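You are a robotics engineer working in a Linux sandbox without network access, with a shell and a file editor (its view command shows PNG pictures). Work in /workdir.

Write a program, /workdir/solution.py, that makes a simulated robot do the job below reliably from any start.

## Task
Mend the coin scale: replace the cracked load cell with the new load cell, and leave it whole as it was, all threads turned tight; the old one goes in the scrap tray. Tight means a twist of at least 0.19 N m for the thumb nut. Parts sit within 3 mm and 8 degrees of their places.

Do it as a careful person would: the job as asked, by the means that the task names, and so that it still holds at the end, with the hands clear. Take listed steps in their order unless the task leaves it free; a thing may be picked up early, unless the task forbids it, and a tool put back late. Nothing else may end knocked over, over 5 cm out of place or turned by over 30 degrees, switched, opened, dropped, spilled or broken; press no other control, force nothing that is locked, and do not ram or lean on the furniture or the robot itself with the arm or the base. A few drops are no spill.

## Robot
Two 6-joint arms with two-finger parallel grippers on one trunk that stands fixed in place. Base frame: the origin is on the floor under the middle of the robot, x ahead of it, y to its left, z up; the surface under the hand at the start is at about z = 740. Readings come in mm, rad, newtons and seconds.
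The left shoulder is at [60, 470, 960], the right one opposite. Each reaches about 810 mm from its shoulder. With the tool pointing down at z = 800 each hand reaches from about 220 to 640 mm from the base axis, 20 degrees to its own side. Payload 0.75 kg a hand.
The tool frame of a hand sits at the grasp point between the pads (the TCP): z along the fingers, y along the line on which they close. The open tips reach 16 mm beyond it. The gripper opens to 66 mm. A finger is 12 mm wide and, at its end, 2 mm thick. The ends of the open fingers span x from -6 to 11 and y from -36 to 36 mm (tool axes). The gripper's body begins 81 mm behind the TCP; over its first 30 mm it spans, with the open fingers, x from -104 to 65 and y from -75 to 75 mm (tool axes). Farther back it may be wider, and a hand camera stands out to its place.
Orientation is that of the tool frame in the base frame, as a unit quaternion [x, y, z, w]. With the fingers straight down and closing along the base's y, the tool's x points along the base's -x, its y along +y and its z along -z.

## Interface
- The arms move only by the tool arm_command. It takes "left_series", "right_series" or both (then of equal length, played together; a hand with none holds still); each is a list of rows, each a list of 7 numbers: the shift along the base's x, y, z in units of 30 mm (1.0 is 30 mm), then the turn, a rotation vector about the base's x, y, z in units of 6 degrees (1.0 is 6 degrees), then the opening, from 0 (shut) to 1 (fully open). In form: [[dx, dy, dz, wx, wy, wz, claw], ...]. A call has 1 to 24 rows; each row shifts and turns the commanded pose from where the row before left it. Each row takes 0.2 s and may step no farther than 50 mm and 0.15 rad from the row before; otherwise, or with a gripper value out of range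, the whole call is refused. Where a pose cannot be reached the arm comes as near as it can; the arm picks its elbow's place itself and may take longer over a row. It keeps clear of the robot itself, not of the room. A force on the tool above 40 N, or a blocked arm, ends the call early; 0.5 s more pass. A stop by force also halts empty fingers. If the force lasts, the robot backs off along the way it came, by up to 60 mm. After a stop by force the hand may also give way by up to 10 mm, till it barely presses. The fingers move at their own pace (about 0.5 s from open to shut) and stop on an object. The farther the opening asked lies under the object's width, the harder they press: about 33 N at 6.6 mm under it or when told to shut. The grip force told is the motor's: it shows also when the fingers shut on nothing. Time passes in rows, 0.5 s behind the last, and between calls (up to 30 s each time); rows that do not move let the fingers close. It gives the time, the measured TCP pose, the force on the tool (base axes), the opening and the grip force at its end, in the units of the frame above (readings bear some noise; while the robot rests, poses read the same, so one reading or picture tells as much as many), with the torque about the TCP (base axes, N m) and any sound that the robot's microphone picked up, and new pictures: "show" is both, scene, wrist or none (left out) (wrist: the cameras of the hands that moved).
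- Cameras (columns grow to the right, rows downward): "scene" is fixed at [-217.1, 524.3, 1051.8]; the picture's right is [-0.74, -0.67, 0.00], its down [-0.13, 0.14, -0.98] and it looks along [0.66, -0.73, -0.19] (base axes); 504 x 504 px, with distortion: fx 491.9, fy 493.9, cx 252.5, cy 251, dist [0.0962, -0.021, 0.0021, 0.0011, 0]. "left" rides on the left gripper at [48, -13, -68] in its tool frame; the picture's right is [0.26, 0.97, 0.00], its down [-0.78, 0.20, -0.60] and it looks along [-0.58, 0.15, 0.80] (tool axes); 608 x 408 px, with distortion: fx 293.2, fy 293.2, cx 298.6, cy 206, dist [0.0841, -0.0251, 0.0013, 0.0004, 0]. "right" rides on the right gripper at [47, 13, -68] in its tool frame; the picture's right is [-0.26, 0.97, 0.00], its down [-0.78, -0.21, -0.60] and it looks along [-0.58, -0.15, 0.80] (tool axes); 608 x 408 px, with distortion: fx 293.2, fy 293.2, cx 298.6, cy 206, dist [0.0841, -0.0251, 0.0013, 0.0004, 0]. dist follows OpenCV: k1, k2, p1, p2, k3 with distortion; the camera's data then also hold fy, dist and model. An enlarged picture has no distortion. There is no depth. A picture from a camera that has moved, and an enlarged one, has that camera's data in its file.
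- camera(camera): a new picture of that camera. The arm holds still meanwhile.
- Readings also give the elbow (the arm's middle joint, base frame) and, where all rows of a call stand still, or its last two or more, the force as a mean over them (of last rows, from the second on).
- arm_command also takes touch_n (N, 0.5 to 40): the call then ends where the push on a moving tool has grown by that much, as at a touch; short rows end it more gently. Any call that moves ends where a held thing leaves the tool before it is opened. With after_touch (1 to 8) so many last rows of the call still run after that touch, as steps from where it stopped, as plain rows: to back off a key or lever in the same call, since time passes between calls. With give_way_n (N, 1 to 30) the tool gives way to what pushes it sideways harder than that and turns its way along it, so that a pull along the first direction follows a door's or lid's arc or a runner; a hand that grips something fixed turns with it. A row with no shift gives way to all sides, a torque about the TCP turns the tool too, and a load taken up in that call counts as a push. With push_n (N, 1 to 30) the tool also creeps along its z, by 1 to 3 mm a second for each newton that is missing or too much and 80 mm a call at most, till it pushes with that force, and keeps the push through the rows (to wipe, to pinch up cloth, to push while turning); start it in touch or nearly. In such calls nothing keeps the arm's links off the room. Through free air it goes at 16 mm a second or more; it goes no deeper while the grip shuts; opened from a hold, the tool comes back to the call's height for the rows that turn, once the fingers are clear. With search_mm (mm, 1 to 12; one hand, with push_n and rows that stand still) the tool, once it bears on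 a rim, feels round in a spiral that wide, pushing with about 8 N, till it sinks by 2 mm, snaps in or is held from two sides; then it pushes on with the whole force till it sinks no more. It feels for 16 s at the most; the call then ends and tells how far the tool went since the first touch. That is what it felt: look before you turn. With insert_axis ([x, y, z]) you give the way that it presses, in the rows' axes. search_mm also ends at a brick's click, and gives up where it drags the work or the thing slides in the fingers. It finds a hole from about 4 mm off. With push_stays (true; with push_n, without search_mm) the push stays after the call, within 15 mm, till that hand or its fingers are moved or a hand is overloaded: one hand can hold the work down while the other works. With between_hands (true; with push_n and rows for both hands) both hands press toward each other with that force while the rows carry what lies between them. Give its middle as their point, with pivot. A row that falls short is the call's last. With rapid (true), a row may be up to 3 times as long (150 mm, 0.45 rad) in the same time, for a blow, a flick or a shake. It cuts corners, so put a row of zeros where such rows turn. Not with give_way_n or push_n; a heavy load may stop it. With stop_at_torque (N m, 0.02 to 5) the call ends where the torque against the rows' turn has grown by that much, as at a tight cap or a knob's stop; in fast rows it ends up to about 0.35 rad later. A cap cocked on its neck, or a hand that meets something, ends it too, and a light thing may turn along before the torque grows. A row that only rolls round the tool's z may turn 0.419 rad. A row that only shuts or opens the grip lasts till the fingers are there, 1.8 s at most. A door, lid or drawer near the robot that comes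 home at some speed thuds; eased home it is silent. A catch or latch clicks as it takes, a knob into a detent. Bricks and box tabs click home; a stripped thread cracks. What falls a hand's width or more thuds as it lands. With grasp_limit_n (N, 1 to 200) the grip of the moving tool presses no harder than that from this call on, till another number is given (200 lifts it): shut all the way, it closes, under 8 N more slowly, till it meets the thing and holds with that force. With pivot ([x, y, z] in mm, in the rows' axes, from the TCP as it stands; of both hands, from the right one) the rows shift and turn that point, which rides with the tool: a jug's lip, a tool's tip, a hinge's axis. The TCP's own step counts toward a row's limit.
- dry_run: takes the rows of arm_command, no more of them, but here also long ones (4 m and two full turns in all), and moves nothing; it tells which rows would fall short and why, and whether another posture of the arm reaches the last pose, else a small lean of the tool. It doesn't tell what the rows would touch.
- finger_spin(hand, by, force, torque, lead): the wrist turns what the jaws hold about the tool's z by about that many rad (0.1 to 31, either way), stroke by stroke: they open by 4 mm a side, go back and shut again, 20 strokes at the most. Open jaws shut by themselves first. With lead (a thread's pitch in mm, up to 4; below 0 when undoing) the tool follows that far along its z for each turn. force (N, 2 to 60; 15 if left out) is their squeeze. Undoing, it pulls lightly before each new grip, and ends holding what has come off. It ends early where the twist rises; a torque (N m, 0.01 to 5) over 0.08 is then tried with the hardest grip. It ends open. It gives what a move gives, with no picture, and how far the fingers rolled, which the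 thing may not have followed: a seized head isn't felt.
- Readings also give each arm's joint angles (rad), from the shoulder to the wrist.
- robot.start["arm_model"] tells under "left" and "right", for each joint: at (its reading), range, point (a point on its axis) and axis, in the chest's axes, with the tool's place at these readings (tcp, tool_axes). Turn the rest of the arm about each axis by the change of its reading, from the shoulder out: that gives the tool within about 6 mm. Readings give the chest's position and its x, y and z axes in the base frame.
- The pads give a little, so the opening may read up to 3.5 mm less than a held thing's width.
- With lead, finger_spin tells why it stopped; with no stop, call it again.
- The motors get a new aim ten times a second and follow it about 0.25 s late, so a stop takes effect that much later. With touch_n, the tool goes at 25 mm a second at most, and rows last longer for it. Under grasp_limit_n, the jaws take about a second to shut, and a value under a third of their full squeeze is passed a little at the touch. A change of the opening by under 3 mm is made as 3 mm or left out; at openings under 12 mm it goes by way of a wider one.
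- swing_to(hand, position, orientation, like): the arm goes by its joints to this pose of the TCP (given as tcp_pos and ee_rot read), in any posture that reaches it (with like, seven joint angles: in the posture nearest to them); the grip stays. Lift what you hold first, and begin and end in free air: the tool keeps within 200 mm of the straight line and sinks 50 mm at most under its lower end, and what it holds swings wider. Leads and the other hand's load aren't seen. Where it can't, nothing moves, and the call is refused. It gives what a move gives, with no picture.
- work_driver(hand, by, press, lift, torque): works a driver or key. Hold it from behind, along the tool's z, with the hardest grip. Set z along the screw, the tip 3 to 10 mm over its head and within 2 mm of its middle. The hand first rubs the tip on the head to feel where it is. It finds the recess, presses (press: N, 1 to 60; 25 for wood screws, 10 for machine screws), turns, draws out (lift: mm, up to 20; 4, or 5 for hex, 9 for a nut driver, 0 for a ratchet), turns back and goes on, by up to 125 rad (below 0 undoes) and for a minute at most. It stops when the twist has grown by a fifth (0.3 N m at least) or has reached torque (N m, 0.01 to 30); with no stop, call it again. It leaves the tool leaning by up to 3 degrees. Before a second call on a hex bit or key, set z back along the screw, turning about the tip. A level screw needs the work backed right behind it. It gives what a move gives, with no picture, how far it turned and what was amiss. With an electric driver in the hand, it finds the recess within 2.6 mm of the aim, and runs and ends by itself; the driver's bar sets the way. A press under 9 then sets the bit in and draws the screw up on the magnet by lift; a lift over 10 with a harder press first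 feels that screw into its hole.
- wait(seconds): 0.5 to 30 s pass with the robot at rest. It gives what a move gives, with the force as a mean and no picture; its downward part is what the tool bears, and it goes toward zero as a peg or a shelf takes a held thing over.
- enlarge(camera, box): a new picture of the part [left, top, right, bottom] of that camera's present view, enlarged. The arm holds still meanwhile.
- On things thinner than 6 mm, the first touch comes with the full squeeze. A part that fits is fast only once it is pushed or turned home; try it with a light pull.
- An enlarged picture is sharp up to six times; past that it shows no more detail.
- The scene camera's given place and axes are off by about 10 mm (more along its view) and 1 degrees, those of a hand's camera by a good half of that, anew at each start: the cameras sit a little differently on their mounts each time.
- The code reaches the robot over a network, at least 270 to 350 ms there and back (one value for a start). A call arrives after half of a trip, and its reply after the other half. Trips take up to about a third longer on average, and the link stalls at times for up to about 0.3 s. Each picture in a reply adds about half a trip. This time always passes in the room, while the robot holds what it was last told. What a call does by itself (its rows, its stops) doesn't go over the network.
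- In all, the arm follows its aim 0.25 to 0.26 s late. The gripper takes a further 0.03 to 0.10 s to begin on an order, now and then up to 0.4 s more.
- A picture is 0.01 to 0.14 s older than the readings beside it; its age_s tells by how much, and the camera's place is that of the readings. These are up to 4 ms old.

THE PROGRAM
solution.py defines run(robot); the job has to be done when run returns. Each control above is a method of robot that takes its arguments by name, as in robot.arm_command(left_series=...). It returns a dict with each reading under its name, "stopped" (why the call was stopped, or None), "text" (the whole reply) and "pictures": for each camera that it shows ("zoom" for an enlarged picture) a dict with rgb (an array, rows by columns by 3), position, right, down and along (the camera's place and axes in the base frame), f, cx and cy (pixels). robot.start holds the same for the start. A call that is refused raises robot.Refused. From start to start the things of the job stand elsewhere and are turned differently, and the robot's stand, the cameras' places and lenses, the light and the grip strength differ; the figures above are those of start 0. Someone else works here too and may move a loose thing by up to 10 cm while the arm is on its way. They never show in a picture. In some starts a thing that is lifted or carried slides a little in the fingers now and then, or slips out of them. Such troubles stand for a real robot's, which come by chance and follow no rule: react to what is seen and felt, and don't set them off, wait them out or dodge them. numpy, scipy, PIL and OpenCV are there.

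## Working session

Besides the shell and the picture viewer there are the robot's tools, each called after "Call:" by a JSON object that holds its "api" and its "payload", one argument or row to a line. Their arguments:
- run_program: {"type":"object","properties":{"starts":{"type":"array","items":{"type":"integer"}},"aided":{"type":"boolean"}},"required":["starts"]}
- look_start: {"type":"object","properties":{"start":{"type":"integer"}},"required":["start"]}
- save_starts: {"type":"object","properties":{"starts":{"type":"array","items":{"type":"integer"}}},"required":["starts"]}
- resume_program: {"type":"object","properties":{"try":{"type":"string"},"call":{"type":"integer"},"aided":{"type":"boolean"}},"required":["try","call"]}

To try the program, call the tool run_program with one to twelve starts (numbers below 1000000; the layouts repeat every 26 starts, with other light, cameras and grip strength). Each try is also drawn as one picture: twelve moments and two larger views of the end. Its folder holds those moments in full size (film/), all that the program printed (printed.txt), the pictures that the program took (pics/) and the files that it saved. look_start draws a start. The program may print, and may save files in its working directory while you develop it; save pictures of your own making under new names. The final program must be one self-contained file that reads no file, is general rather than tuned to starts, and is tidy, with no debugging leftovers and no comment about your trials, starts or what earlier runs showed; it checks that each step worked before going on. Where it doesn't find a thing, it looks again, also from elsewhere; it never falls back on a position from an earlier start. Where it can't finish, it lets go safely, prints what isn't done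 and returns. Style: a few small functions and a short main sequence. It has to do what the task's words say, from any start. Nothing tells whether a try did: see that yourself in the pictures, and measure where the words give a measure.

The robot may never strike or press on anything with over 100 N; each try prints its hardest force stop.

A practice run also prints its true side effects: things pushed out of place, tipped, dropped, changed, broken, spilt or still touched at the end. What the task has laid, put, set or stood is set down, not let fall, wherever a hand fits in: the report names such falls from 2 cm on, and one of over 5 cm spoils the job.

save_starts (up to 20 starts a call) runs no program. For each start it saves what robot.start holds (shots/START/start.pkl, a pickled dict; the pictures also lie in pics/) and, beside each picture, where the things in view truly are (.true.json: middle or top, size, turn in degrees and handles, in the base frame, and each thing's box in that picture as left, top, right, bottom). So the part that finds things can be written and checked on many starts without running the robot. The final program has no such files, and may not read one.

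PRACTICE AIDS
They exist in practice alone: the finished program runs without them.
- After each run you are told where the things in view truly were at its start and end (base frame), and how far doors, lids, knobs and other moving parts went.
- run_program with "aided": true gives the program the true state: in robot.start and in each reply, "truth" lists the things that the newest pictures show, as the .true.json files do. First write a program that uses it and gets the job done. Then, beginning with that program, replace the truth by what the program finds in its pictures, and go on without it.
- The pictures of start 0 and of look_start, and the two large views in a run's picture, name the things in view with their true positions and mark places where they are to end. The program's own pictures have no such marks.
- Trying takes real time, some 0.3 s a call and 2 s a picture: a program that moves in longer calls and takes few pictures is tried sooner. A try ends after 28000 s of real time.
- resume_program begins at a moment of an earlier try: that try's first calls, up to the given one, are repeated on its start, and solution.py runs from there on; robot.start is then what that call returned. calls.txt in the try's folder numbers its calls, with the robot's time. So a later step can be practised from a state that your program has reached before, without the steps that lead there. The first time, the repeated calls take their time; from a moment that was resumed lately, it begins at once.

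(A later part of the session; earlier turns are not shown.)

Call:
{"api": "run_program", "payload": {
  "starts": [64,65,69,74,78,79,80,81,82,83,84,86],
  "aided": true
}}

```text
start 64: the program ran to its end; ended at 983 s after 388 calls; force stops 0; side effects: none; picture: runs/031_start64/film.png
truly, at the start (base frame, mm): new load cell middle [426.0, 277.0, 765.0], turned -121.0 degrees; clamp plate middle [458.0, 102.0, 803.0], turned -90.0 degrees; scoop carrier middle [458.0, 5.0, 809.0], turned -90.0 degrees; coin scoop middle [458.0, 5.0, 825.0], turned -90.0 degrees; thumb nut middle [430.0, 102.0, 814.0], turned -90.0 degrees; thumb nut middle [486.0, 102.0, 814.0], turned -90.0 degrees; cracked load cell middle [458.0, 57.0, 793.0], turned -90.0 degrees; scrap top [343.0, -220.0, 753.0], turned -90.0 degrees; scrap tray middle [343.0, -220.0, 764.0], turned -90.0 degrees; coin scale base middle [458.0, 30.0, 783.0], turned -90.0 degrees; repair job board middle [413.0, 30.0, 747.0], turned -90.0 degrees; leaflet middle [707.0, 129.0, 873.0], turned -97.0 degrees
truly, at the end (base frame, mm): new load cell middle [317.0, 6.0, 765.0], turned -90.0 degrees; clamp plate middle [458.0, 102.0, 804.0], turned -90.0 degrees; scoop carrier middle [389.0, 230.0, 759.0], turned 179.0 degrees; coin scoop middle [326.0, 141.0, 762.0], turned -90.0 degrees; thumb nut middle [430.0, 102.0, 814.0], turned -90.0 degrees; thumb nut middle [396.0, 183.0, 755.0], turned -30.0 degrees; cracked load cell middle [458.0, 57.0, 793.0], turned -90.0 degrees; scrap top [343.0, -220.0, 753.0], turned -90.0 degrees; scrap tray middle [343.0, -220.0, 764.0], turned -90.0 degrees
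  down l want [-132.  112.   14.] 125s pose [-132.  111.   13.] up [0.   0.01 1.  ] truth [([326.0, 141.0, 762.0], 0)]
Trouble: the scoop carrier is not in the fingers.
  down l want [ -4. 160.  10.] 208s pose [ -4. 159.   9.] up [ 0.   -0.02  1.  ] truth [([454.0, 190.0, 759.0], 0)]
  down l want [ 52. 152.   6.] 314s pose [ 50. 153.   7.] up [ 0. -0.  1.] truth [([508.0, 183.0, 755.0], 0)]
ASKEW thumb nut -14 left up 1
  held width 25.0
  down l want [-116. -112.    6.] 347s pose [-119. -112.    6.] up [-0. -0.  1.] truth [([339.0, -82.0, 755.0], 0)]
  down l want [-140.  -24.   11.] 372s pose [-141.  -24.   10.] up [-0. -0.  1.] truth [([317.0, 6.0, 765.0], 0)]
  down l want [-100.  240.    6.] 425s pose [-101.  241.    7.] up [-0.01  0.    1.  ] truth [([358.0, 271.0, 755.0], 0)]
OVERTURN left tilts 35 55
  down l want [-60. 304.  13.] 486s pose [-60. 305.  13.] up [ 0.   -1.    0.02] truth [([398.0, 334.0, 762.0], 90)]
OVERTURN left tilts 46 45
  down l want [-52. 224.   7.] 530s pose [-50. 222.   6.] up [-0. -0. -1.] truth [([408.0, 253.0, 755.0], 180)]
ASKEW thumb nut 7 left up -1
  held width 24.4
  down l want [-68. 152.   7.] 563s pose [-67. 151.   7.] up [ 0.01  0.   -1.  ] truth [([391.0, 181.0, 755.0], 180)]
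RECOVER
  down l want [-108.  240.   13.] 666s pose [-111.  246.   13.] up [-0.01  1.    0.02] truth [([347.0, 276.0, 762.0], 90)]
Trouble: the thumb nut is not in the fingers.
RECOVER
  down l want [-76. 304.  13.] 806s pose [-81. 306.  12.] up [-0.    1.    0.01] truth [([377.0, 335.0, 762.0], 90)]
  down l want [-52. 224.   6.] 847s pose [-50. 222.   6.] up [-0.01 -0.01  1.  ] truth [([407.0, 253.0, 755.0], 0)]
Trouble: the thumb nut is not in the fingers.
RECOVER
fetched 939s pose [ 0.  0. 13.] up [ 0. -0. -1.] truth [([510.0, 204.0, 770.0], 0)]
  down l want [-60. 152.   6.] 951s pose [-62. 153.   6.] up [-0.   -0.01  1.  ] truth [([396.0, 183.0, 755.0], 0)]
ASKEW scoop carrier -14 left up 1
  held width 30.2
  down l want [-68. 200.  10.] 977s pose [-69. 200.  10.] up [0.   0.03 1.  ] truth [([389.0, 230.0, 759.0], 0)]

start 65: the program ran to its end; ended at 723 s after 303 calls; force stops 0; side effects: none; picture: runs/031_start65/film.png
truly, at the start (base frame, mm): new load cell middle [433.0, 312.0, 765.0], turned -21.0 degrees; clamp plate middle [458.0, 152.0, 803.0], turned -90.0 degrees; scoop carrier middle [458.0, 55.0, 809.0], turned -90.0 degrees; coin scoop middle [458.0, 55.0, 825.0], turned -90.0 degrees; thumb nut middle [430.0, 152.0, 814.0], turned -90.0 degrees; thumb nut middle [486.0, 152.0, 814.0], turned -90.0 degrees; cracked load cell middle [458.0, 107.0, 793.0], turned -90.0 degrees; scrap top [343.0, -170.0, 753.0], turned -90.0 degrees; scrap tray middle [343.0, -170.0, 764.0], turned -90.0 degrees; coin scale base middle [458.0, 80.0, 783.0], turned -90.0 degrees; repair job board middle [413.0, 80.0, 747.0], turned -90.0 degrees
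truly, at the end (base frame, mm): new load cell middle [341.0, 232.0, 765.0], turned 0.0 degrees; clamp plate middle [458.0, 152.0, 804.0], turned -90.0 degrees; scoop carrier middle [325.0, -18.0, 759.0], turned -90.0 degrees; coin scoop middle [324.0, 143.0, 762.0], turned -91.0 degrees; thumb nut middle [430.0, 152.0, 814.0], turned -90.0 degrees; thumb nut middle [495.0, 233.0, 755.0], turned -38.0 degrees; cracked load cell middle [458.0, 107.0, 793.0], turned -90.0 degrees; scrap top [343.0, -170.0, 753.0], turned -90.0 degrees; scrap tray middle [343.0, -170.0, 764.0], turned -90.0 degrees
  down l want [-132.   64.   14.] 130s pose [-133.   64.   13.] up [0.01 0.01 1.  ] truth [([324.0, 143.0, 762.0], 0)]
  down l want [-20. 160.  10.] 153s pose [-20. 161.  10.] up [-0.  0.  1.] truth [([438.0, 241.0, 759.0], 0)]
  down l want [ 36. 152.   6.] 250s pose [ 37. 151.   6.] up [-0.01 -0.01  1.  ] truth [([495.0, 231.0, 755.0], 0)]
ASKEW thumb nut 14 left up 1
  held width 25.7
  down l want [-132.  -96.    6.] 276s pose [-132.  -98.    7.] up [ 0.   -0.01  1.  ] truth [([325.0, -18.0, 755.0], 0)]
  down l want [-116.  152.   11.] 299s pose [-118.  152.   11.] up [0.01 0.   1.  ] truth [([341.0, 232.0, 765.0], 0)]
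  down l want [-60. 304.   6.] 356s pose [-61. 304.   6.] up [ 0.   -0.01  1.  ] truth [([397.0, 384.0, 755.0], 0)]
OVERTURN left tilts 35 55
  down l want [-84. 328.  13.] 414s pose [-87. 330.  14.] up [0.   1.   0.01] truth [([371.0, 408.0, 762.0], 90)]
OVERTURN left tilts 45 45
  down l want [ -4. 248.   7.] 456s pose [ -4. 248.   2.] up [ 0.01 -0.03 -1.  ] truth [([455.0, 329.0, 755.0], 180)]
ASKEW thumb nut -7 left up -1
  held width 25.1
  down l want [-116.  -24.    7.] 485s pose [-116.  -24.    5.] up [ 0.  0. -1.] truth [([341.0, 55.0, 755.0], 180)]
RECOVER
  down l want [-20. 296.  13.] 588s pose [-21. 296.  13.] up [-0.    1.    0.02] truth [([437.0, 376.0, 762.0], 90)]
  down l want [-52. 240.   6.] 637s pose [-52. 239.   4.] up [-0.01 -0.01  1.  ] truth [([406.0, 319.0, 755.0], 0)]
  down l want [ 36. 152.   6.] 663s pose [ 36. 150.   6.] up [-0.  0.  1.] truth [([494.0, 230.0, 755.0], 0)]
fetched 678s pose [ 0.  0. 14.] up [ 0.02  0.   -1.  ] truth [([497.0, 228.0, 774.0], 0)]
  down l want [ 36. 152.   6.] 689s pose [ 37. 152.   6.] up [-0.   -0.01  1.  ] truth [([495.0, 233.0, 755.0], 0)]
ASKEW scoop carrier -14 left up 1
  held width 30.4
  down l want [-132.  -96.   10.] 714s pose [-133.  -98.   10.] up [0.01 0.01 1.  ] truth [([325.0, -18.0, 759.0], 0)]

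start 69: the program ran to its end; ended at 943 s after 393 calls; force stops 0; side effects: none; picture: runs/031_start69/film.png
truly, at the start (base frame, mm): new load cell middle [401.0, 155.0, 765.0], turned 83.0 degrees; clamp plate middle [458.0, 2.0, 803.0], turned -90.0 degrees; scoop carrier middle [458.0, -95.0, 809.0], turned -90.0 degrees; coin scoop middle [458.0, -95.0, 825.0], turned -90.0 degrees; thumb nut middle [430.0, 2.0, 814.0], turned -90.0 degrees; thumb nut middle [486.0, 2.0, 814.0], turned -90.0 degrees; cracked load cell middle [458.0, -43.0, 793.0], turned -90.0 degrees; scrap top [343.0, -320.0, 753.0], turned -90.0 degrees; scrap tray middle [343.0, -320.0, 764.0], turned -90.0 degrees; coin scale base middle [458.0, -70.0, 783.0], turned -90.0 degrees; repair job board middle [413.0, -70.0, 747.0], turned -90.0 degrees; leaflet middle [689.0, -4.0, 873.0], turned -86.0 degrees
truly, at the end (base frame, mm): clamp plate middle [458.0, 1.0, 804.0], turned -90.0 degrees; scoop carrier middle [334.0, -142.0, 759.0], turned -59.0 degrees; coin scoop middle [462.0, -254.0, 762.0], turned -89.0 degrees; thumb nut middle [430.0, 1.0, 814.0], turned -90.0 degrees; thumb nut middle [400.0, 82.0, 755.0], turned 103.0 degrees; cracked load cell middle [458.0, -44.0, 793.0], turned -90.0 degrees; scrap top [343.0, -320.0, 753.0], turned -90.0 degrees; scrap tray middle [343.0, -320.0, 764.0], turned -90.0 degrees
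  down r want [   4. -184.   14.] 124s pose [   4. -185.   13.] up [-0.    0.01  1.  ] truth [([462.0, -254.0, 762.0], 0)]
  down r want [-116. -104.   10.] 151s pose [-117. -102.    9.] up [0.01 0.01 1.  ] truth [([341.0, -172.0, 759.0], 0)]
  down r want [  -4. -272.    6.] 393s pose [  -3. -273.    6.] up [-0.01 -0.    1.  ] truth [([454.0, -343.0, 755.0], 0)]
ASKEW thumb nut 14 right up 1
  held width 25.7
  down r want [-132.   56.    6.] 428s pose [-131.   57.    5.] up [0.01 0.03 1.  ] truth [([328.0, -13.0, 755.0], 0)]
  down l want [-52. 328.  11.] 463s pose [-51. 329.  13.] up [0.04 0.   1.  ] truth [([409.0, 257.0, 765.0], 0)]
OVERTURN left tilts 51 48
  down l want [-132.   64.   13.] 527s pose [-131.   64.   13.] up [-0.   -1.    0.01] truth [([328.0, -6.0, 762.0], 90)]
OVERTURN right tilts 55 35
  down r want [-148.  -32.    7.] 579s pose [-149.  -33.    1.] up [ 0.01  0.01 -1.  ] truth [([308.0, -103.0, 755.0], 180)]
ASKEW thumb nut -7 right up -1
  held width 24.3
Trouble: the thumb nut is not in the fingers.
ASKEW thumb nut -7 right up -1
  held width 24.3
  down r want [-132.   56.    7.] 672s pose [-132.   56.    6.] up [-0. -0. -1.] truth [([326.0, -14.0, 755.0], 180)]
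RECOVER
  down l want [-68. 184.  13.] 798s pose [-71. 185.  13.] up [-0.    1.    0.02] truth [([387.0, 115.0, 762.0], 90)]
  down l want [-132.  240.    6.] 846s pose [-131.  238.    5.] up [-0.   -0.01  1.  ] truth [([326.0, 168.0, 755.0], 0)]
  down l want [-60. 152.   6.] 875s pose [-61. 152.   6.] up [-0.01  0.01  1.  ] truth [([397.0, 82.0, 755.0], 0)]
fetched 898s pose [-0.  0. 14.] up [ 0.43 -0.   -0.9 ] truth [([397.0, 83.0, 777.0], 1)]
  down r want [-60. 152.   6.] 907s pose [-58. 152.   7.] up [-0.01  0.01  1.  ] truth [([400.0, 82.0, 755.0], 0)]
ASKEW scoop carrier 14 right up 1
  held width 30.5
  down r want [-124.  -72.   10.] 934s pose [-123.  -72.    9.] up [0.01 0.   1.  ] truth [([334.0, -142.0, 759.0], 0)]

start 74: the program ran to its end; ended at 603 s after 256 calls; force stops 0; side effects: none; picture: runs/031_start74/film.png
truly, at the start (base frame, mm): new load cell middle [376.0, 313.0, 769.0], turned -151.0 degrees; clamp plate middle [458.0, 152.0, 803.0], turned -90.0 degrees; coin scoop middle [458.0, 55.0, 825.0], turned -90.0 degrees; thumb nut middle [430.0, 152.0, 814.0], turned -90.0 degrees; thumb nut middle [486.0, 152.0, 814.0], turned -90.0 degrees; cracked load cell middle [458.0, 107.0, 793.0], turned -90.0 degrees; scrap top [343.0, -170.0, 753.0], turned -90.0 degrees; scrap tray middle [343.0, -170.0, 764.0], turned -90.0 degrees; repair job board middle [413.0, 80.0, 747.0], turned -90.0 degrees; coin scale base middle [458.0, 80.0, 783.0], turned -90.0 degrees; leaflet middle [710.0, 155.0, 873.0], turned -87.0 degrees
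truly, at the end (base frame, mm): new load cell middle [481.0, 389.0, 765.0], turned -1.0 degrees; clamp plate middle [458.0, 152.0, 804.0], turned -90.0 degrees; scoop carrier middle [326.0, 25.0, 759.0], turned -30.0 degrees; coin scoop middle [326.0, 194.0, 762.0], turned -90.0 degrees; thumb nut middle [430.0, 152.0, 814.0], turned -90.0 degrees; thumb nut middle [511.0, 232.0, 755.0], turned 1.0 degrees; cracked load cell middle [458.0, 107.0, 793.0], turned -90.0 degrees; scrap top [343.0, -170.0, 753.0], turned -90.0 degrees; scrap tray middle [343.0, -170.0, 764.0], turned -90.0 degrees
  down l want [-132.  112.   14.] 129s pose [-131.  114.   13.] up [-0.    0.01  1.  ] truth [([326.0, 194.0, 762.0], 0)]
  down l want [ -4. 160.  10.] 153s pose [ -4. 159.  10.] up [-0.01 -0.    1.  ] truth [([454.0, 239.0, 759.0], 0)]
  down l want [ 52. 152.   6.] 247s pose [ 51. 152.   6.] up [-0.   -0.01  1.  ] truth [([509.0, 232.0, 755.0], 0)]
ASKEW thumb nut -14 left up 1
  held width 25.6
  down l want [-132.  -56.    6.] 281s pose [-132.  -59.    6.] up [-0.01  0.01  1.  ] truth [([326.0, 21.0, 755.0], 0)]
  down l want [-36. 312.  11.] 309s pose [-37. 313.  11.] up [0.01 0.   1.  ] truth [([420.0, 393.0, 765.0], 0)]
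  down l want [-60. 176.   6.] 360s pose [-60. 177.   7.] up [-0. -0.  1.] truth [([398.0, 257.0, 755.0], 0)]
OVERTURN left tilts 50 39
  down l want [-140.  328.   13.] 424s pose [-142.  328.   14.] up [-0.    1.   -0.01] truth [([315.0, 408.0, 762.0], 90)]
no overturn plan
no askew plan
RECOVER
  down l want [-124.   16.    6.] 515s pose [-125.   16.    5.] up [-0. -0.  1.] truth [([333.0, 96.0, 755.0], 0)]
  down l want [ 52. 152.   6.] 544s pose [ 53. 154.   7.] up [-0.02 -0.02  1.  ] truth [([511.0, 234.0, 755.0], 0)]
fetched 560s pose [-1.  0. 13.] up [-0.    0.01 -1.  ] truth [([512.0, 234.0, 773.0], 0)]
  down l want [ 52. 152.   6.] 571s pose [ 53. 152.   7.] up [-0.   -0.01  1.  ] truth [([511.0, 232.0, 755.0], 0)]
ASKEW scoop carrier 14 left up 1
  held width 30.2
  down l want [-132.  -56.   10.] 594s pose [-132.  -55.    9.] up [ 0.   -0.01  1.  ] truth [([326.0, 25.0, 759.0], 0)]

start 78: the program ran to its end; ended at 904 s after 363 calls; force stops 0; side effects: none; picture: runs/031_start78/film.png
truly, at the start (base frame, mm): new load cell middle [348.0, 221.0, 769.0], turned -78.0 degrees; clamp plate middle [458.0, 52.0, 803.0], turned -90.0 degrees; coin scoop middle [458.0, -45.0, 825.0], turned -90.0 degrees; thumb nut middle [430.0, 52.0, 814.0], turned -90.0 degrees; thumb nut middle [486.0, 52.0, 814.0], turned -90.0 degrees; cracked load cell middle [458.0, 7.0, 793.0], turned -90.0 degrees; scrap top [343.0, -270.0, 753.0], turned -90.0 degrees; scrap tray middle [343.0, -270.0, 764.0], turned -90.0 degrees; coin scale base middle [458.0, -20.0, 783.0], turned -90.0 degrees; repair job board middle [413.0, -20.0, 747.0], turned -90.0 degrees; leaflet middle [700.0, -14.0, 873.0], turned -86.0 degrees; duster middle [718.0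, -348.0, 761.0], its own corners [[657.0, -375.0, 741.0], [623.0, -299.0, 744.0], [732.0, -399.0, 782.0], [773.0, -432.0, 741.0]], 21% lying open
truly, at the end (base frame, mm): new load cell middle [317.0, -12.0, 765.0], turned -90.0 degrees; clamp plate middle [459.0, 52.0, 804.0], turned -90.0 degrees; scoop carrier middle [319.0, 104.0, 759.0], turned 30.0 degrees; coin scoop middle [462.0, -205.0, 762.0], turned -90.0 degrees; thumb nut middle [431.0, 52.0, 814.0], turned -90.0 degrees; thumb nut middle [457.0, 131.0, 755.0], turned 180.0 degrees; cracked load cell middle [459.0, 6.0, 793.0], turned -91.0 degrees; scrap top [343.0, -270.0, 753.0], turned -90.0 degrees; scrap tray middle [343.0, -270.0, 764.0], turned -90.0 degrees
  down r want [   4. -184.   14.] 121s pose [   4. -186.   13.] up [0.01 0.01 1.  ] truth [([462.0, -205.0, 762.0], 0)]
  down r want [  -4. -280.   10.] 147s pose [  -3. -280.    9.] up [-0.01 -0.01  1.  ] truth [([455.0, -301.0, 759.0], 0)]
  down l want [ -4. 152.   6.] 333s pose [ -3. 151.   6.] up [-0.01 -0.01  1.  ] truth [([457.0, 131.0, 755.0], 0)]
ASKEW thumb nut -14 left up 1
  held width 24.8
  down l want [-116.   96.    6.] 358s pose [-118.   95.    6.] up [ 0.01 -0.01  1.  ] truth [([341.0, 76.0, 755.0], 0)]
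  down l want [-140.    8.   11.] 380s pose [-142.    7.   11.] up [0. 0. 1.] truth [([317.0, -12.0, 765.0], 0)]
OVERTURN left tilts 50 39
  down l want [-44. 216.  13.] 445s pose [-47. 219.  13.] up [0.01 1.   0.01] truth [([413.0, 199.0, 762.0], 90)]
OVERTURN left tilts 45 45
  down l want [-60. 184.   7.] 477s pose [-59. 182.   3.] up [ 0.01  0.   -1.  ] truth [([401.0, 162.0, 755.0], 180)]
ASKEW thumb nut 14 left up -1
Trouble: the thumb nut is not in the fingers.
ASKEW thumb nut 14 left up -1
  held width 24.6
  down l want [-156.  112.    7.] 572s pose [-156.  111.    7.] up [-0.01  0.   -1.  ] truth [([303.0, 91.0, 755.0], 180)]
RECOVER
Trouble: the left hand cannot get to its place.
RECOVER
  down l want [-60. 208.  13.] 765s pose [-59. 207.  13.] up [ 0.01 -1.    0.01] truth [([402.0, 187.0, 762.0], 90)]
  down l want [-60. 208.   6.] 815s pose [-58. 206.   5.] up [0.01 0.   1.  ] truth [([402.0, 187.0, 755.0], 0)]
  down l want [ -4. 152.   6.] 840s pose [ -4. 150.   7.] up [-0.   -0.01  1.  ] truth [([456.0, 130.0, 755.0], 0)]
fetched 852s pose [ 0.  0. 15.] up [ 0.23 -0.   -0.97] truth [([454.0, 130.0, 772.0], 1)]
  down l want [ -4. 152.   6.] 863s pose [ -3. 151.   6.] up [-0.01 -0.    1.  ] truth [([457.0, 131.0, 755.0], 0)]
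ASKEW scoop carrier -14 right up 1
  held width 30.8
  down r want [-140.  120.   10.] 897s pose [-140.  124.   11.] up [ 0.   -0.03  1.  ] truth [([319.0, 104.0, 759.0], 0)]

start 79: the program ran to its end; ended at 720 s after 296 calls; force stops 0; side effects: none; picture: runs/031_start79/film.png
truly, at the start (base frame, mm): new load cell middle [344.0, 306.0, 765.0], turned -174.0 degrees; clamp plate middle [508.0, 152.0, 803.0], turned -90.0 degrees; scoop carrier middle [508.0, 55.0, 809.0], turned -90.0 degrees; coin scoop middle [508.0, 55.0, 825.0], turned -90.0 degrees; thumb nut middle [480.0, 152.0, 814.0], turned -90.0 degrees; thumb nut middle [536.0, 152.0, 814.0], turned -90.0 degrees; cracked load cell middle [508.0, 107.0, 793.0], turned -90.0 degrees; scrap top [393.0, -170.0, 753.0], turned -90.0 degrees; scrap tray middle [393.0, -170.0, 764.0], turned -90.0 degrees; repair job board middle [463.0, 80.0, 747.0], turned -90.0 degrees; coin scale base middle [508.0, 80.0, 783.0], turned -90.0 degrees
truly, at the end (base frame, mm): new load cell middle [456.0, 280.0, 765.0], turned -89.0 degrees; clamp plate middle [508.0, 152.0, 804.0], turned -90.0 degrees; scoop carrier middle [380.0, -20.0, 759.0], turned -61.0 degrees; coin scoop middle [375.0, 151.0, 762.0], turned -90.0 degrees; thumb nut middle [480.0, 152.0, 814.0], turned -90.0 degrees; thumb nut middle [561.0, 233.0, 755.0], turned -82.0 degrees; cracked load cell middle [508.0, 107.0, 793.0], turned -90.0 degrees; scrap tray middle [393.0, -170.0, 764.0], turned -90.0 degrees
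  down l want [-132.   72.   14.] 129s pose [-132.   71.   13.] up [0.01 0.01 1.  ] truth [([375.0, 151.0, 762.0], 0)]
  down l want [ -4. 160.  10.] 151s pose [ -4. 160.  10.] up [-0.    0.01  1.  ] truth [([503.0, 240.0, 759.0], 0)]
  down l want [ 52. 152.   6.] 257s pose [ 51. 152.   8.] up [0.02 0.01 1.  ] truth [([560.0, 233.0, 755.0], 0)]
ASKEW thumb nut 14 left up 1
  held width 24.9
  down l want [-132.  -96.    6.] 290s pose [-131.  -94.    7.] up [-0.01  0.    1.  ] truth [([378.0, -14.0, 755.0], 0)]
  down l want [-52. 200.  11.] 319s pose [-50. 200.  11.] up [ 0.06 -0.01  1.  ] truth [([456.0, 280.0, 765.0], 0)]
OVERTURN right tilts 44 52
  down r want [   4. -312.   13.] 384s pose [   8. -308.   12.] up [ 0.01  1.   -0.01] truth [([516.0, -227.0, 762.0], 90)]
OVERTURN right tilts 34 55
  down r want [-156.  -40.    7.] 419s pose [-156.  -37.    6.] up [ 0.    0.01 -1.  ] truth [([352.0, 43.0, 755.0], 180)]
ASKEW thumb nut 7 left up -1
  held width 24.4
  down l want [-132.  -96.    7.] 459s pose [-132.  -98.    7.] up [ 0.01 -0.01 -1.  ] truth [([378.0, -18.0, 755.0], 180)]
RECOVER
  down l want [ 36. 328.  13.] 579s pose [ 33. 330.  13.] up [-0.01 -1.    0.01] truth [([540.0, 410.0, 762.0], 90)]
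  down l want [-124.  -64.    6.] 633s pose [-124.  -63.    4.] up [-0.01 -0.    1.  ] truth [([383.0, 17.0, 755.0], 0)]
  down l want [ 52. 152.   6.] 659s pose [ 53. 153.   7.] up [-0.  0.  1.] truth [([560.0, 234.0, 755.0], 0)]
fetched 676s pose [ 1.  0. 12.] up [ 0.01 -0.   -1.  ] truth [([562.0, 234.0, 773.0], 0)]
  down l want [ 52. 152.   6.] 688s pose [ 53. 153.   6.] up [-0.   -0.01  1.  ] truth [([561.0, 233.0, 755.0], 0)]
ASKEW scoop carrier 14 left up 1
  held width 30.8
  down l want [-132.  -96.   10.] 714s pose [-129.  -99.   10.] up [ 0.   -0.07  1.  ] truth [([380.0, -20.0, 759.0], 0)]

start 80: the program ran to its end; ended at 892 s after 373 calls; force stops 0; side effects: none; picture: runs/031_start80/film.png
truly, at the start (base frame, mm): new load cell middle [494.0, 94.0, 765.0], turned -79.0 degrees; clamp plate middle [508.0, -48.0, 803.0], turned -90.0 degrees; coin scoop middle [508.0, -145.0, 825.0], turned -90.0 degrees; thumb nut middle [480.0, -48.0, 814.0], turned -90.0 degrees; thumb nut middle [536.0, -48.0, 814.0], turned -90.0 degrees; cracked load cell middle [508.0, -93.0, 793.0], turned -90.0 degrees; scrap top [393.0, -370.0, 753.0], turned -90.0 degrees; scrap tray middle [393.0, -370.0, 764.0], turned -90.0 degrees; repair job board middle [463.0, -120.0, 747.0], turned -90.0 degrees; coin scale base middle [508.0, -120.0, 783.0], turned -90.0 degrees
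truly, at the end (base frame, mm): new load cell middle [432.0, 65.0, 765.0], turned -90.0 degrees; clamp plate middle [508.0, -47.0, 804.0], turned -90.0 degrees; scoop carrier middle [371.0, 3.0, 759.0], turned -4.0 degrees; coin scoop middle [387.0, -143.0, 762.0], turned -89.0 degrees; thumb nut middle [480.0, -47.0, 814.0], turned -90.0 degrees; thumb nut middle [561.0, -269.0, 755.0], turned 87.0 degrees; cracked load cell middle [509.0, -93.0, 793.0], turned -90.0 degrees; scrap top [393.0, -370.0, 753.0], turned -90.0 degrees; scrap tray middle [393.0, -370.0, 764.0], turned -90.0 degrees; repair job board middle [463.0, -120.0, 747.0], turned -90.0 degrees
  down r want [-132.  -72.   14.] 112s pose [-132.  -73.   13.] up [-0.01  0.    1.  ] truth [([376.0, -193.0, 762.0], 0)]
  down r want [  -4. -168.   10.] 135s pose [  -4. -167.   10.] up [-0.03  0.01  1.  ] truth [([503.0, -287.0, 759.0], 0)]
  down r want [  52. -160.    6.] 364s pose [  54. -160.    6.] up [-0.01 -0.    1.  ] truth [([563.0, -280.0, 755.0], 0)]
ASKEW thumb nut 14 right up 1
  held width 25.1
  down r want [-132.   88.    6.] 387s pose [-133.   91.    6.] up [-0. -0.  1.] truth [([376.0, -29.0, 755.0], 0)]
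  down l want [-76. 184.  11.] 419s pose [-76. 185.  11.] up [-0.01 -0.    1.  ] truth [([432.0, 65.0, 765.0], 0)]
OVERTURN left tilts 45 45
  down l want [-52. 296.  13.] 480s pose [-52. 295.  14.] up [ 0.  1. -0.] truth [([456.0, 176.0, 762.0], 90)]
OVERTURN left tilts 44 45
  down l want [-148.  240.    7.] 520s pose [-147.  237.    3.] up [ 0.   -0.01 -1.  ] truth [([361.0, 119.0, 755.0], 180)]
ASKEW thumb nut -7 left up -1
  held width 24.4
Trouble: the thumb nut is not in the fingers.
ASKEW thumb nut -7 left up -1
  held width 24.8
  down l want [-148.  136.    7.] 634s pose [-148.  134.    6.] up [-0. -0. -1.] truth [([360.0, 15.0, 755.0], 180)]
RECOVER
  down l want [-124.  320.   13.] 737s pose [-112.  321.   14.] up [0.01 1.   0.01] truth [([395.0, 201.0, 762.0], 90)]
  down l want [-140.   80.    6.] 786s pose [-138.   77.    6.] up [-0.01  0.    1.  ] truth [([372.0, -43.0, 755.0], 0)]
  down r want [  60. -240.    6.] 827s pose [  61. -241.    6.] up [-0.01  0.    1.  ] truth [([569.0, -360.0, 755.0], 0)]
fetched 840s pose [ 1.  0. 16.] up [ 0.43 -0.01 -0.9 ] truth [([572.0, -361.0, 773.0], 1)]
  down r want [  52. -152.    6.] 857s pose [  52. -150.    6.] up [-0.01 -0.01  1.  ] truth [([561.0, -269.0, 755.0], 0)]
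ASKEW scoop carrier -14 right up 1
  held width 31.4
  down r want [-140.  120.   10.] 883s pose [-138.  122.   10.] up [ 0.01 -0.06  1.  ] truth [([371.0, 3.0, 759.0], 0)]

start 81: the program ran to its end; ended at 913 s after 367 calls; force stops 1, the hardest at 40 N; side effects: none; picture: runs/031_start81/film.png
truly, at the start (base frame, mm): new load cell middle [441.0, 256.0, 765.0], turned -151.0 degrees; clamp plate middle [458.0, 102.0, 803.0], turned -90.0 degrees; coin scoop middle [458.0, 5.0, 825.0], turned -90.0 degrees; thumb nut middle [430.0, 102.0, 814.0], turned -90.0 degrees; thumb nut middle [486.0, 102.0, 814.0], turned -90.0 degrees; cracked load cell middle [458.0, 57.0, 793.0], turned -90.0 degrees; scrap top [343.0, -220.0, 753.0], turned -90.0 degrees; scrap tray middle [343.0, -220.0, 764.0], turned -90.0 degrees; repair job board middle [413.0, 30.0, 747.0], turned -90.0 degrees; coin scale base middle [458.0, 30.0, 783.0], turned -90.0 degrees; leaflet middle [712.0, 79.0, 873.0], turned -88.0 degrees
truly, at the end (base frame, mm): new load cell middle [303.0, 117.0, 765.0], turned -90.0 degrees; clamp plate middle [458.0, 102.0, 804.0], turned -90.0 degrees; scoop carrier middle [310.0, -50.0, 759.0], turned -89.0 degrees; coin scoop middle [463.0, -153.0, 762.0], turned -90.0 degrees; thumb nut middle [430.0, 102.0, 814.0], turned -90.0 degrees; thumb nut middle [455.0, 181.0, 755.0], turned -131.0 degrees; cracked load cell middle [458.0, 57.0, 793.0], turned -90.0 degrees; scrap top [343.0, -220.0, 753.0], turned -90.0 degrees; scrap tray middle [343.0, -220.0, 764.0], turned -90.0 degrees
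  down r want [   4. -184.   14.] 122s pose [   5. -183.   13.] up [ 0. -0.  1.] truth [([463.0, -153.0, 762.0], 0)]
  down l want [-108.  128.   10.] 152s pose [-106.  127.   10.] up [-0.    0.01  1.  ] truth [([351.0, 157.0, 759.0], 0)]
  down l want [ -4. 152.   6.] 256s pose [ -4. 152.   7.] up [-0.   -0.01  1.  ] truth [([454.0, 182.0, 755.0], 0)]
ASKEW thumb nut -14 left up 1
  held width 25.5
  down l want [-148.    0.    6.] 287s pose [-144.    0.    6.] up [-0.01  0.    1.  ] truth [([315.0, 31.0, 755.0], 0)]
  down l want [-156.   88.   11.] 312s pose [-156.   87.   11.] up [-0.   -0.01  1.  ] truth [([303.0, 117.0, 765.0], 0)]
  down l want [-68. 264.   6.] 368s pose [-70. 264.   7.] up [-0. -0.  1.] truth [([388.0, 294.0, 755.0], 0)]
OVERTURN left tilts 39 50
  down l want [-36. 248.  13.] 432s pose [-35. 249.  14.] up [-0. -1.  0.] truth [([421.0, 278.0, 762.0], 90)]
OVERTURN left tilts 45 45
  down l want [-76. 232.   7.] 472s pose [-76. 231.   3.] up [ 0. -0. -1.] truth [([382.0, 261.0, 755.0], 180)]
ASKEW thumb nut 14 left up -1
Trouble: the thumb nut is not in the fingers.
ASKEW thumb nut 14 left up -1
Trouble: the thumb nut is not in the fingers.
ASKEW thumb nut 14 left up -1
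Trouble: the thumb nut is not in the fingers.
ASKEW thumb nut 14 left up -1
  held width 24.7
  down l want [-132.  -32.    7.] 682s pose [-132.  -32.    6.] up [-0.01  0.   -1.  ] truth [([325.0, -2.0, 755.0], 180)]
RECOVER
  down l want [-68. 208.  13.] 782s pose [-68. 207.  13.] up [-0.01  1.   -0.  ] truth [([390.0, 237.0, 762.0], 90)]
  down l want [-12. 264.   6.] 830s pose [-10. 264.   5.] up [ 0. -0.  1.] truth [([447.0, 293.0, 755.0], 0)]
  down l want [ -4. 152.   6.] 856s pose [ -3. 151.   6.] up [-0.  0.  1.] truth [([455.0, 181.0, 755.0], 0)]
fetched 869s pose [-0.  0. 13.] up [ 0.02  0.01 -1.  ] truth [([455.0, 181.0, 772.0], 0)]
  down l want [ -4. 152.   6.] 880s pose [ -4. 151.   6.] up [-0.01 -0.01  1.  ] truth [([455.0, 181.0, 755.0], 0)]
ASKEW scoop carrier 14 left up 1
  held width 31.2
  down l want [-148.  -80.   10.] 906s pose [-147.  -80.    9.] up [0.   0.01 1.  ] truth [([310.0, -50.0, 759.0], 0)]

start 82: the program ran to its end; ended at 1057 s after 422 calls; force stops 0; side effects: none; picture: runs/031_start82/film.png
truly, at the start (base frame, mm): new load cell middle [466.0, 110.0, 765.0], turned -66.0 degrees; clamp plate middle [508.0, -48.0, 803.0], turned -90.0 degrees; coin scoop middle [508.0, -145.0, 825.0], turned -90.0 degrees; thumb nut middle [480.0, -48.0, 814.0], turned -90.0 degrees; thumb nut middle [536.0, -48.0, 814.0], turned -90.0 degrees; cracked load cell middle [508.0, -93.0, 793.0], turned -90.0 degrees; scrap top [393.0, -370.0, 753.0], turned -90.0 degrees; repair job board middle [463.0, -120.0, 747.0], turned -90.0 degrees; coin scale base middle [508.0, -120.0, 783.0], turned -90.0 degrees; scrap tray middle [393.0, -370.0, 764.0], turned -90.0 degrees; leaflet middle [743.0, -81.0, 873.0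], turned -91.0 degrees
truly, at the end (base frame, mm): new load cell middle [426.0, 62.0, 765.0], turned -89.0 degrees; clamp plate middle [508.0, -47.0, 804.0], turned -90.0 degrees; scoop carrier middle [370.0, -7.0, 759.0], turned -58.0 degrees; coin scoop middle [377.0, -159.0, 762.0], turned -89.0 degrees; thumb nut middle [480.0, -47.0, 814.0], turned -90.0 degrees; thumb nut middle [562.0, -269.0, 755.0], turned 121.0 degrees; cracked load cell middle [508.0, -92.0, 793.0], turned -90.0 degrees; scrap top [394.0, -370.0, 753.0], turned -90.0 degrees; scrap tray middle [394.0, -370.0, 764.0], turned -90.0 degrees
  down r want [-132.  -40.   14.] 112s pose [-131.  -39.   12.] up [ 0.   -0.01  1.  ] truth [([376.0, -159.0, 762.0], 0)]
  down r want [  -4. -168.   10.] 138s pose [  -4. -168.    9.] up [-0.01  0.01  1.  ] truth [([504.0, -288.0, 759.0], 0)]
  down r want [  52. -160.    6.] 375s pose [  55. -160.    6.] up [-0.01 -0.01  1.  ] truth [([563.0, -279.0, 755.0], 0)]
ASKEW thumb nut 14 right up 1
  held width 25.1
  down r want [-132.  120.    6.] 403s pose [-131.  119.    7.] up [-0.    0.01  1.  ] truth [([375.0, -1.0, 755.0], 0)]
  down l want [-84. 184.  11.] 433s pose [-83. 183.  12.] up [ 0.02 -0.    1.  ] truth [([425.0, 63.0, 765.0], 0)]
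OVERTURN right tilts 40 50
  down r want [  12. -320.   13.] 499s pose [  13. -320.   14.] up [ 0. -1. -0.] truth [([523.0, -439.0, 762.0], 90)]
OVERTURN right tilts 49 39
  down r want [-156.   48.    7.] 533s pose [-157.   48.    3.] up [ 0.    0.01 -1.  ] truth [([350.0, -71.0, 755.0], 180)]
ASKEW thumb nut -14 right up -1
Trouble: the thumb nut is not in the fingers.
ASKEW thumb nut -14 left up -1
  held width 24.8
  down l want [-132.  120.    7.] 630s pose [-131.  119.    4.] up [-0.   -0.02 -1.  ] truth [([378.0, -3.0, 755.0], 180)]
RECOVER
  down l want [-100.  328.   13.] 749s pose [-100.  327.   13.] up [-0.    1.    0.03] truth [([408.0, 208.0, 762.0], 90)]
Trouble: the thumb nut is not in the fingers.
RECOVER
  down l want [-124.  232.   13.] 903s pose [-123.  239.   13.] up [-0.01  1.    0.02] truth [([384.0, 119.0, 762.0], 90)]
  down l want [-156.   64.    6.] 950s pose [-153.   61.    7.] up [-0.02  0.    1.  ] truth [([355.0, -59.0, 755.0], 0)]
  down r want [  60. -272.    6.] 990s pose [  60. -271.    6.] up [-0.  0.  1.] truth [([570.0, -389.0, 755.0], 0)]
fetched 1007s pose [ 1.  0. 16.] up [ 0.43  0.   -0.9 ] truth [([572.0, -390.0, 772.0], 0)]
  down r want [  52. -152.    6.] 1024s pose [  53. -150.    6.] up [-0.01 -0.01  1.  ] truth [([562.0, -269.0, 755.0], 0)]
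ASKEW scoop carrier -14 right up 1
  held width 31.4
  down r want [-140.  112.   10.] 1047s pose [-138.  113.   10.] up [0.   0.01 1.  ] truth [([370.0, -7.0, 759.0], 0)]

start 83: the program ran to its end; ended at 815 s after 335 calls; force stops 0; side effects: none; picture: runs/031_start83/film.png
truly, at the start (base frame, mm): new load cell middle [468.0, 210.0, 765.0], turned 108.0 degrees; clamp plate middle [458.0, 52.0, 803.0], turned -90.0 degrees; scoop carrier middle [458.0, -45.0, 809.0], turned -90.0 degrees; coin scoop middle [458.0, -45.0, 825.0], turned -90.0 degrees; thumb nut middle [430.0, 52.0, 814.0], turned -90.0 degrees; thumb nut middle [486.0, 52.0, 814.0], turned -90.0 degrees; cracked load cell middle [458.0, 7.0, 793.0], turned -90.0 degrees; scrap top [343.0, -270.0, 753.0], turned -90.0 degrees; coin scale base middle [458.0, -20.0, 783.0], turned -90.0 degrees; repair job board middle [413.0, -20.0, 747.0], turned -90.0 degrees; scrap tray middle [343.0, -270.0, 764.0], turned -90.0 degrees; leaflet middle [697.0, 58.0, 873.0], turned -95.0 degrees
truly, at the end (base frame, mm): new load cell middle [324.0, -27.0, 765.0], turned -89.0 degrees; clamp plate middle [457.0, 53.0, 804.0], turned -90.0 degrees; coin scoop middle [461.0, -205.0, 762.0], turned -89.0 degrees; thumb nut middle [429.0, 52.0, 814.0], turned -90.0 degrees; thumb nut middle [446.0, 132.0, 755.0], turned -158.0 degrees; cracked load cell middle [457.0, 8.0, 793.0], turned -90.0 degrees; scrap top [343.0, -270.0, 753.0], turned -90.0 degrees; scrap tray middle [343.0, -270.0, 764.0], turned -90.0 degrees
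  down r want [   4. -184.   14.] 129s pose [   3. -185.   13.] up [0.   0.02 1.  ] truth [([461.0, -205.0, 762.0], 0)]
  down r want [  -4. -280.   10.] 156s pose [  -5. -281.    9.] up [-0.01  0.    1.  ] truth [([454.0, -301.0, 759.0], 0)]
  down l want [-28. 160.   6.] 372s pose [-27. 158.   6.] up [-0.01 -0.    1.  ] truth [([429.0, 138.0, 755.0], 0)]
ASKEW thumb nut -14 left up 1
  held width 25.5
  down l want [-132.  112.    6.] 399s pose [-136.  111.    6.] up [ 0.01 -0.    1.  ] truth [([321.0, 91.0, 755.0], 0)]
  down l want [-132.   -8.   11.] 427s pose [-133.   -7.   10.] up [ 0. -0.  1.] truth [([324.0, -27.0, 765.0], 0)]
OVERTURN left tilts 40 50
  down l want [-68. 208.  13.] 496s pose [-65. 206.  12.] up [0.01 1.   0.01] truth [([391.0, 186.0, 762.0], 90)]
OVERTURN left tilts 45 45
  down l want [-68. 152.   7.] 540s pose [-65. 151.   5.] up [ 0.01 -0.   -1.  ] truth [([392.0, 131.0, 755.0], 180)]
ASKEW thumb nut 7 left up -1
  held width 24.4
  down l want [-44. 168.   7.] 572s pose [-43. 168.   6.] up [ 0.01  0.01 -1.  ] truth [([413.0, 148.0, 755.0], 180)]
RECOVER
  down l want [-124.  128.   13.] 678s pose [-123.  123.   13.] up [ 0.   -1.    0.01] truth [([334.0, 103.0, 762.0], 90)]
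  down l want [-52. 152.   6.] 716s pose [-49. 150.   5.] up [0.01 0.01 1.  ] truth [([407.0, 130.0, 755.0], 0)]
  down l want [  4. 152.   6.] 743s pose [  4. 151.   7.] up [ 0. -0.  1.] truth [([461.0, 132.0, 755.0], 0)]
fetched 760s pose [ 0.  0. 15.] up [ 0.24 -0.   -0.97] truth [([460.0, 132.0, 773.0], 0)]
  down l want [-12. 152.   6.] 771s pose [-11. 151.   6.] up [-0.01 -0.01  1.  ] truth [([446.0, 132.0, 755.0], 0)]
ASKEW scoop carrier -14 right up 1
  held width 30.8
  down r want [-140.  112.   10.] 806s pose [-139.  112.   11.] up [ 0.   -0.03  1.  ] truth [([320.0, 93.0, 759.0], 0)]

start 84: the program ran to its end; ended at 920 s after 369 calls; force stops 0; side effects: none; picture: runs/031_start84/film.png
truly, at the start (base frame, mm): new load cell middle [370.0, 145.0, 765.0], turned -12.0 degrees; clamp plate middle [458.0, 2.0, 803.0], turned -90.0 degrees; scoop carrier middle [458.0, -95.0, 809.0], turned -90.0 degrees; coin scoop middle [458.0, -95.0, 825.0], turned -90.0 degrees; thumb nut middle [430.0, 2.0, 814.0], turned -90.0 degrees; thumb nut middle [486.0, 2.0, 814.0], turned -90.0 degrees; cracked load cell middle [458.0, -43.0, 793.0], turned -90.0 degrees; scrap top [343.0, -320.0, 753.0], turned -90.0 degrees; scrap tray middle [343.0, -320.0, 764.0], turned -90.0 degrees; repair job board middle [413.0, -70.0, 747.0], turned -90.0 degrees; coin scale base middle [458.0, -70.0, 783.0], turned -90.0 degrees
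truly, at the end (base frame, mm): new load cell middle [348.0, 82.0, 765.0], turned 1.0 degrees; clamp plate middle [458.0, 2.0, 804.0], turned -90.0 degrees; scoop carrier middle [313.0, -38.0, 759.0], turned 1.0 degrees; coin scoop middle [327.0, -142.0, 762.0], turned -90.0 degrees; thumb nut middle [430.0, 2.0, 814.0], turned -90.0 degrees; thumb nut middle [456.0, 81.0, 755.0], turned 80.0 degrees; cracked load cell middle [459.0, -43.0, 793.0], turned -89.0 degrees; scrap tray middle [343.0, -320.0, 764.0], turned -90.0 degrees
  down r want [-132.  -72.   14.] 125s pose [-131.  -72.   13.] up [-0.  0.  1.] truth [([327.0, -142.0, 762.0], 0)]
  down r want [ -12. -160.   10.] 149s pose [ -11. -159.   10.] up [-0.01  0.01  1.  ] truth [([448.0, -229.0, 759.0], 0)]
  down l want [ 20. 152.   6.] 392s pose [ 20. 151.   6.] up [ 0. -0.  1.] truth [([478.0, 82.0, 755.0], 0)]
ASKEW thumb nut 14 left up 1
  held width 25.9
  down l want [-132.   88.    6.] 427s pose [-134.   88.    9.] up [0. 0. 1.] truth [([317.0, 18.0, 755.0], 0)]
  down l want [-108.  152.   11.] 449s pose [-107.  151.   11.] up [ 0. -0.  1.] truth [([348.0, 82.0, 765.0], 0)]
OVERTURN left tilts 35 55
  down l want [-68. 312.  13.] 510s pose [-59. 316.  12.] up [ 0. -1. -0.] truth [([399.0, 246.0, 762.0], 90)]
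OVERTURN left tilts 44 45
  down l want [-60. 224.   7.] 559s pose [-59. 222.   4.] up [-0.01 -0.01 -1.  ] truth [([398.0, 152.0, 755.0], 180)]
ASKEW thumb nut -14 left up -1
Trouble: the thumb nut is not in the fingers.
ASKEW thumb nut -14 left up -1
  held width 25.4
  down l want [-132.   88.    7.] 655s pose [-130.   86.    6.] up [-0.   -0.01 -1.  ] truth [([326.0, 15.0, 755.0], 180)]
RECOVER
  down l want [-108.  320.   13.] 762s pose [-107.  317.   12.] up [0.02 1.   0.02] truth [([350.0, 246.0, 762.0], 90)]
  down l want [-60. 232.   6.] 813s pose [-58. 230.   5.] up [0. 0. 1.] truth [([399.0, 160.0, 755.0], 0)]
  down l want [ 36. 152.   6.] 848s pose [ 37. 151.   6.] up [ 0.01 -0.    1.  ] truth [([495.0, 81.0, 755.0], 0)]
fetched 863s pose [ 2. -0. 16.] up [ 0.43  0.01 -0.9 ] truth [([494.0, 82.0, 771.0], 0)]
  down l want [ -4. 152.   6.] 878s pose [ -2. 151.   7.] up [-0. -0.  1.] truth [([456.0, 81.0, 755.0], 0)]
ASKEW scoop carrier 14 right up 1
  held width 30.2
  down r want [-148.   32.   10.] 910s pose [-147.   32.   11.] up [0.01 0.01 1.  ] truth [([313.0, -38.0, 759.0], 0)]

start 86: the program ran to its end; ended at 893 s after 364 calls; force stops 0; side effects: none; picture: runs/031_start86/film.png
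truly, at the start (base frame, mm): new load cell middle [450.0, 160.0, 765.0], turned 87.0 degrees; clamp plate middle [458.0, 2.0, 803.0], turned -90.0 degrees; coin scoop middle [458.0, -95.0, 825.0], turned -90.0 degrees; thumb nut middle [430.0, 2.0, 814.0], turned -90.0 degrees; thumb nut middle [486.0, 2.0, 814.0], turned -90.0 degrees; cracked load cell middle [458.0, -43.0, 793.0], turned -90.0 degrees; scrap top [343.0, -320.0, 753.0], turned -90.0 degrees; scrap tray middle [343.0, -320.0, 764.0], turned -90.0 degrees; coin scale base middle [458.0, -70.0, 783.0], turned -90.0 degrees; repair job board middle [413.0, -70.0, 747.0], turned -90.0 degrees; leaflet middle [697.0, -94.0, 873.0], turned -90.0 degrees
truly, at the end (base frame, mm): new load cell middle [301.0, 41.0, 765.0], turned -90.0 degrees; clamp plate middle [457.0, 2.0, 804.0], turned -90.0 degrees; scoop carrier middle [318.0, -157.0, 759.0], turned -62.0 degrees; coin scoop middle [490.0, -261.0, 762.0], turned -94.0 degrees; thumb nut middle [429.0, 2.0, 814.0], turned -90.0 degrees; thumb nut middle [454.0, 82.0, 755.0], turned -27.0 degrees; cracked load cell middle [457.0, -43.0, 793.0], turned -90.0 degrees; scrap top [343.0, -320.0, 753.0], turned -90.0 degrees; scrap tray middle [343.0, -320.0, 764.0], turned -90.0 degrees
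  down r want [   4. -184.   14.] 122s pose [   2. -185.   14.] up [0.01 0.01 1.  ] truth [([460.0, -255.0, 762.0], 0)]
  down r want [  -4. -280.   10.] 149s pose [  -4. -280.   10.] up [-0.    0.01  1.  ] truth [([453.0, -350.0, 759.0], 0)]
  down l want [ 44. 152.   6.] 382s pose [ 45. 153.   6.] up [-0.01 -0.    1.  ] truth [([502.0, 84.0, 755.0], 0)]
ASKEW thumb nut 14 left up 1
  held width 25.7
  down l want [-132.   24.    6.] 412s pose [-133.   20.    4.] up [-0.  0.  1.] truth [([324.0, -51.0, 755.0], 0)]
  down l want [-156.  112.   11.] 441s pose [-156.  107.   13.] up [ 0. -0.  1.] truth [([301.0, 41.0, 765.0], 0)]
OVERTURN right tilts 50 39
  down r want [-116.  -88.   13.] 512s pose [-116.  -87.   13.] up [-0.01 -1.   -0.01] truth [([342.0, -158.0, 762.0], 90)]
OVERTURN right tilts 44 45
  down r want [  52. -272.    7.] 554s pose [  52. -271.    4.] up [-0. -0. -1.] truth [([512.0, -340.0, 755.0], 180)]
ASKEW thumb nut -7 right up -1
  held width 24.6
  down r want [-140.    0.    7.] 581s pose [-138.    1.    5.] up [-0. -0. -1.] truth [([319.0, -69.0, 755.0], 180)]
RECOVER
  down r want [-116. -104.    7.] 672s pose [-115. -104.    7.] up [-0.   -0.01 -1.  ] truth [([343.0, -174.0, 755.0], 180)]
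  down l want [-132.  240.   13.] 740s pose [-134.  235.   13.] up [-0.01  1.    0.01] truth [([321.0, 166.0, 762.0], 90)]
  down l want [-76. 192.   6.] 789s pose [-74. 190.   5.] up [-0. -0.  1.] truth [([382.0, 121.0, 755.0], 0)]
  down l want [ 44. 152.   6.] 818s pose [ 45. 154.   5.] up [-0.   -0.01  1.  ] truth [([502.0, 85.0, 755.0], 0)]
fetched 834s pose [ 3.  0. 16.] up [ 0.43  0.01 -0.9 ] truth [([501.0, 84.0, 773.0], 0)]
  down l want [ -4. 152.   6.] 849s pose [ -3. 151.   6.] up [ 0.   -0.01  1.  ] truth [([454.0, 82.0, 755.0], 0)]
ASKEW scoop carrier -14 right up 1
  held width 30.8
  down r want [-140.  -88.   10.] 883s pose [-139.  -87.    8.] up [-0.    0.01  1.  ] truth [([318.0, -157.0, 759.0], 0)]
```

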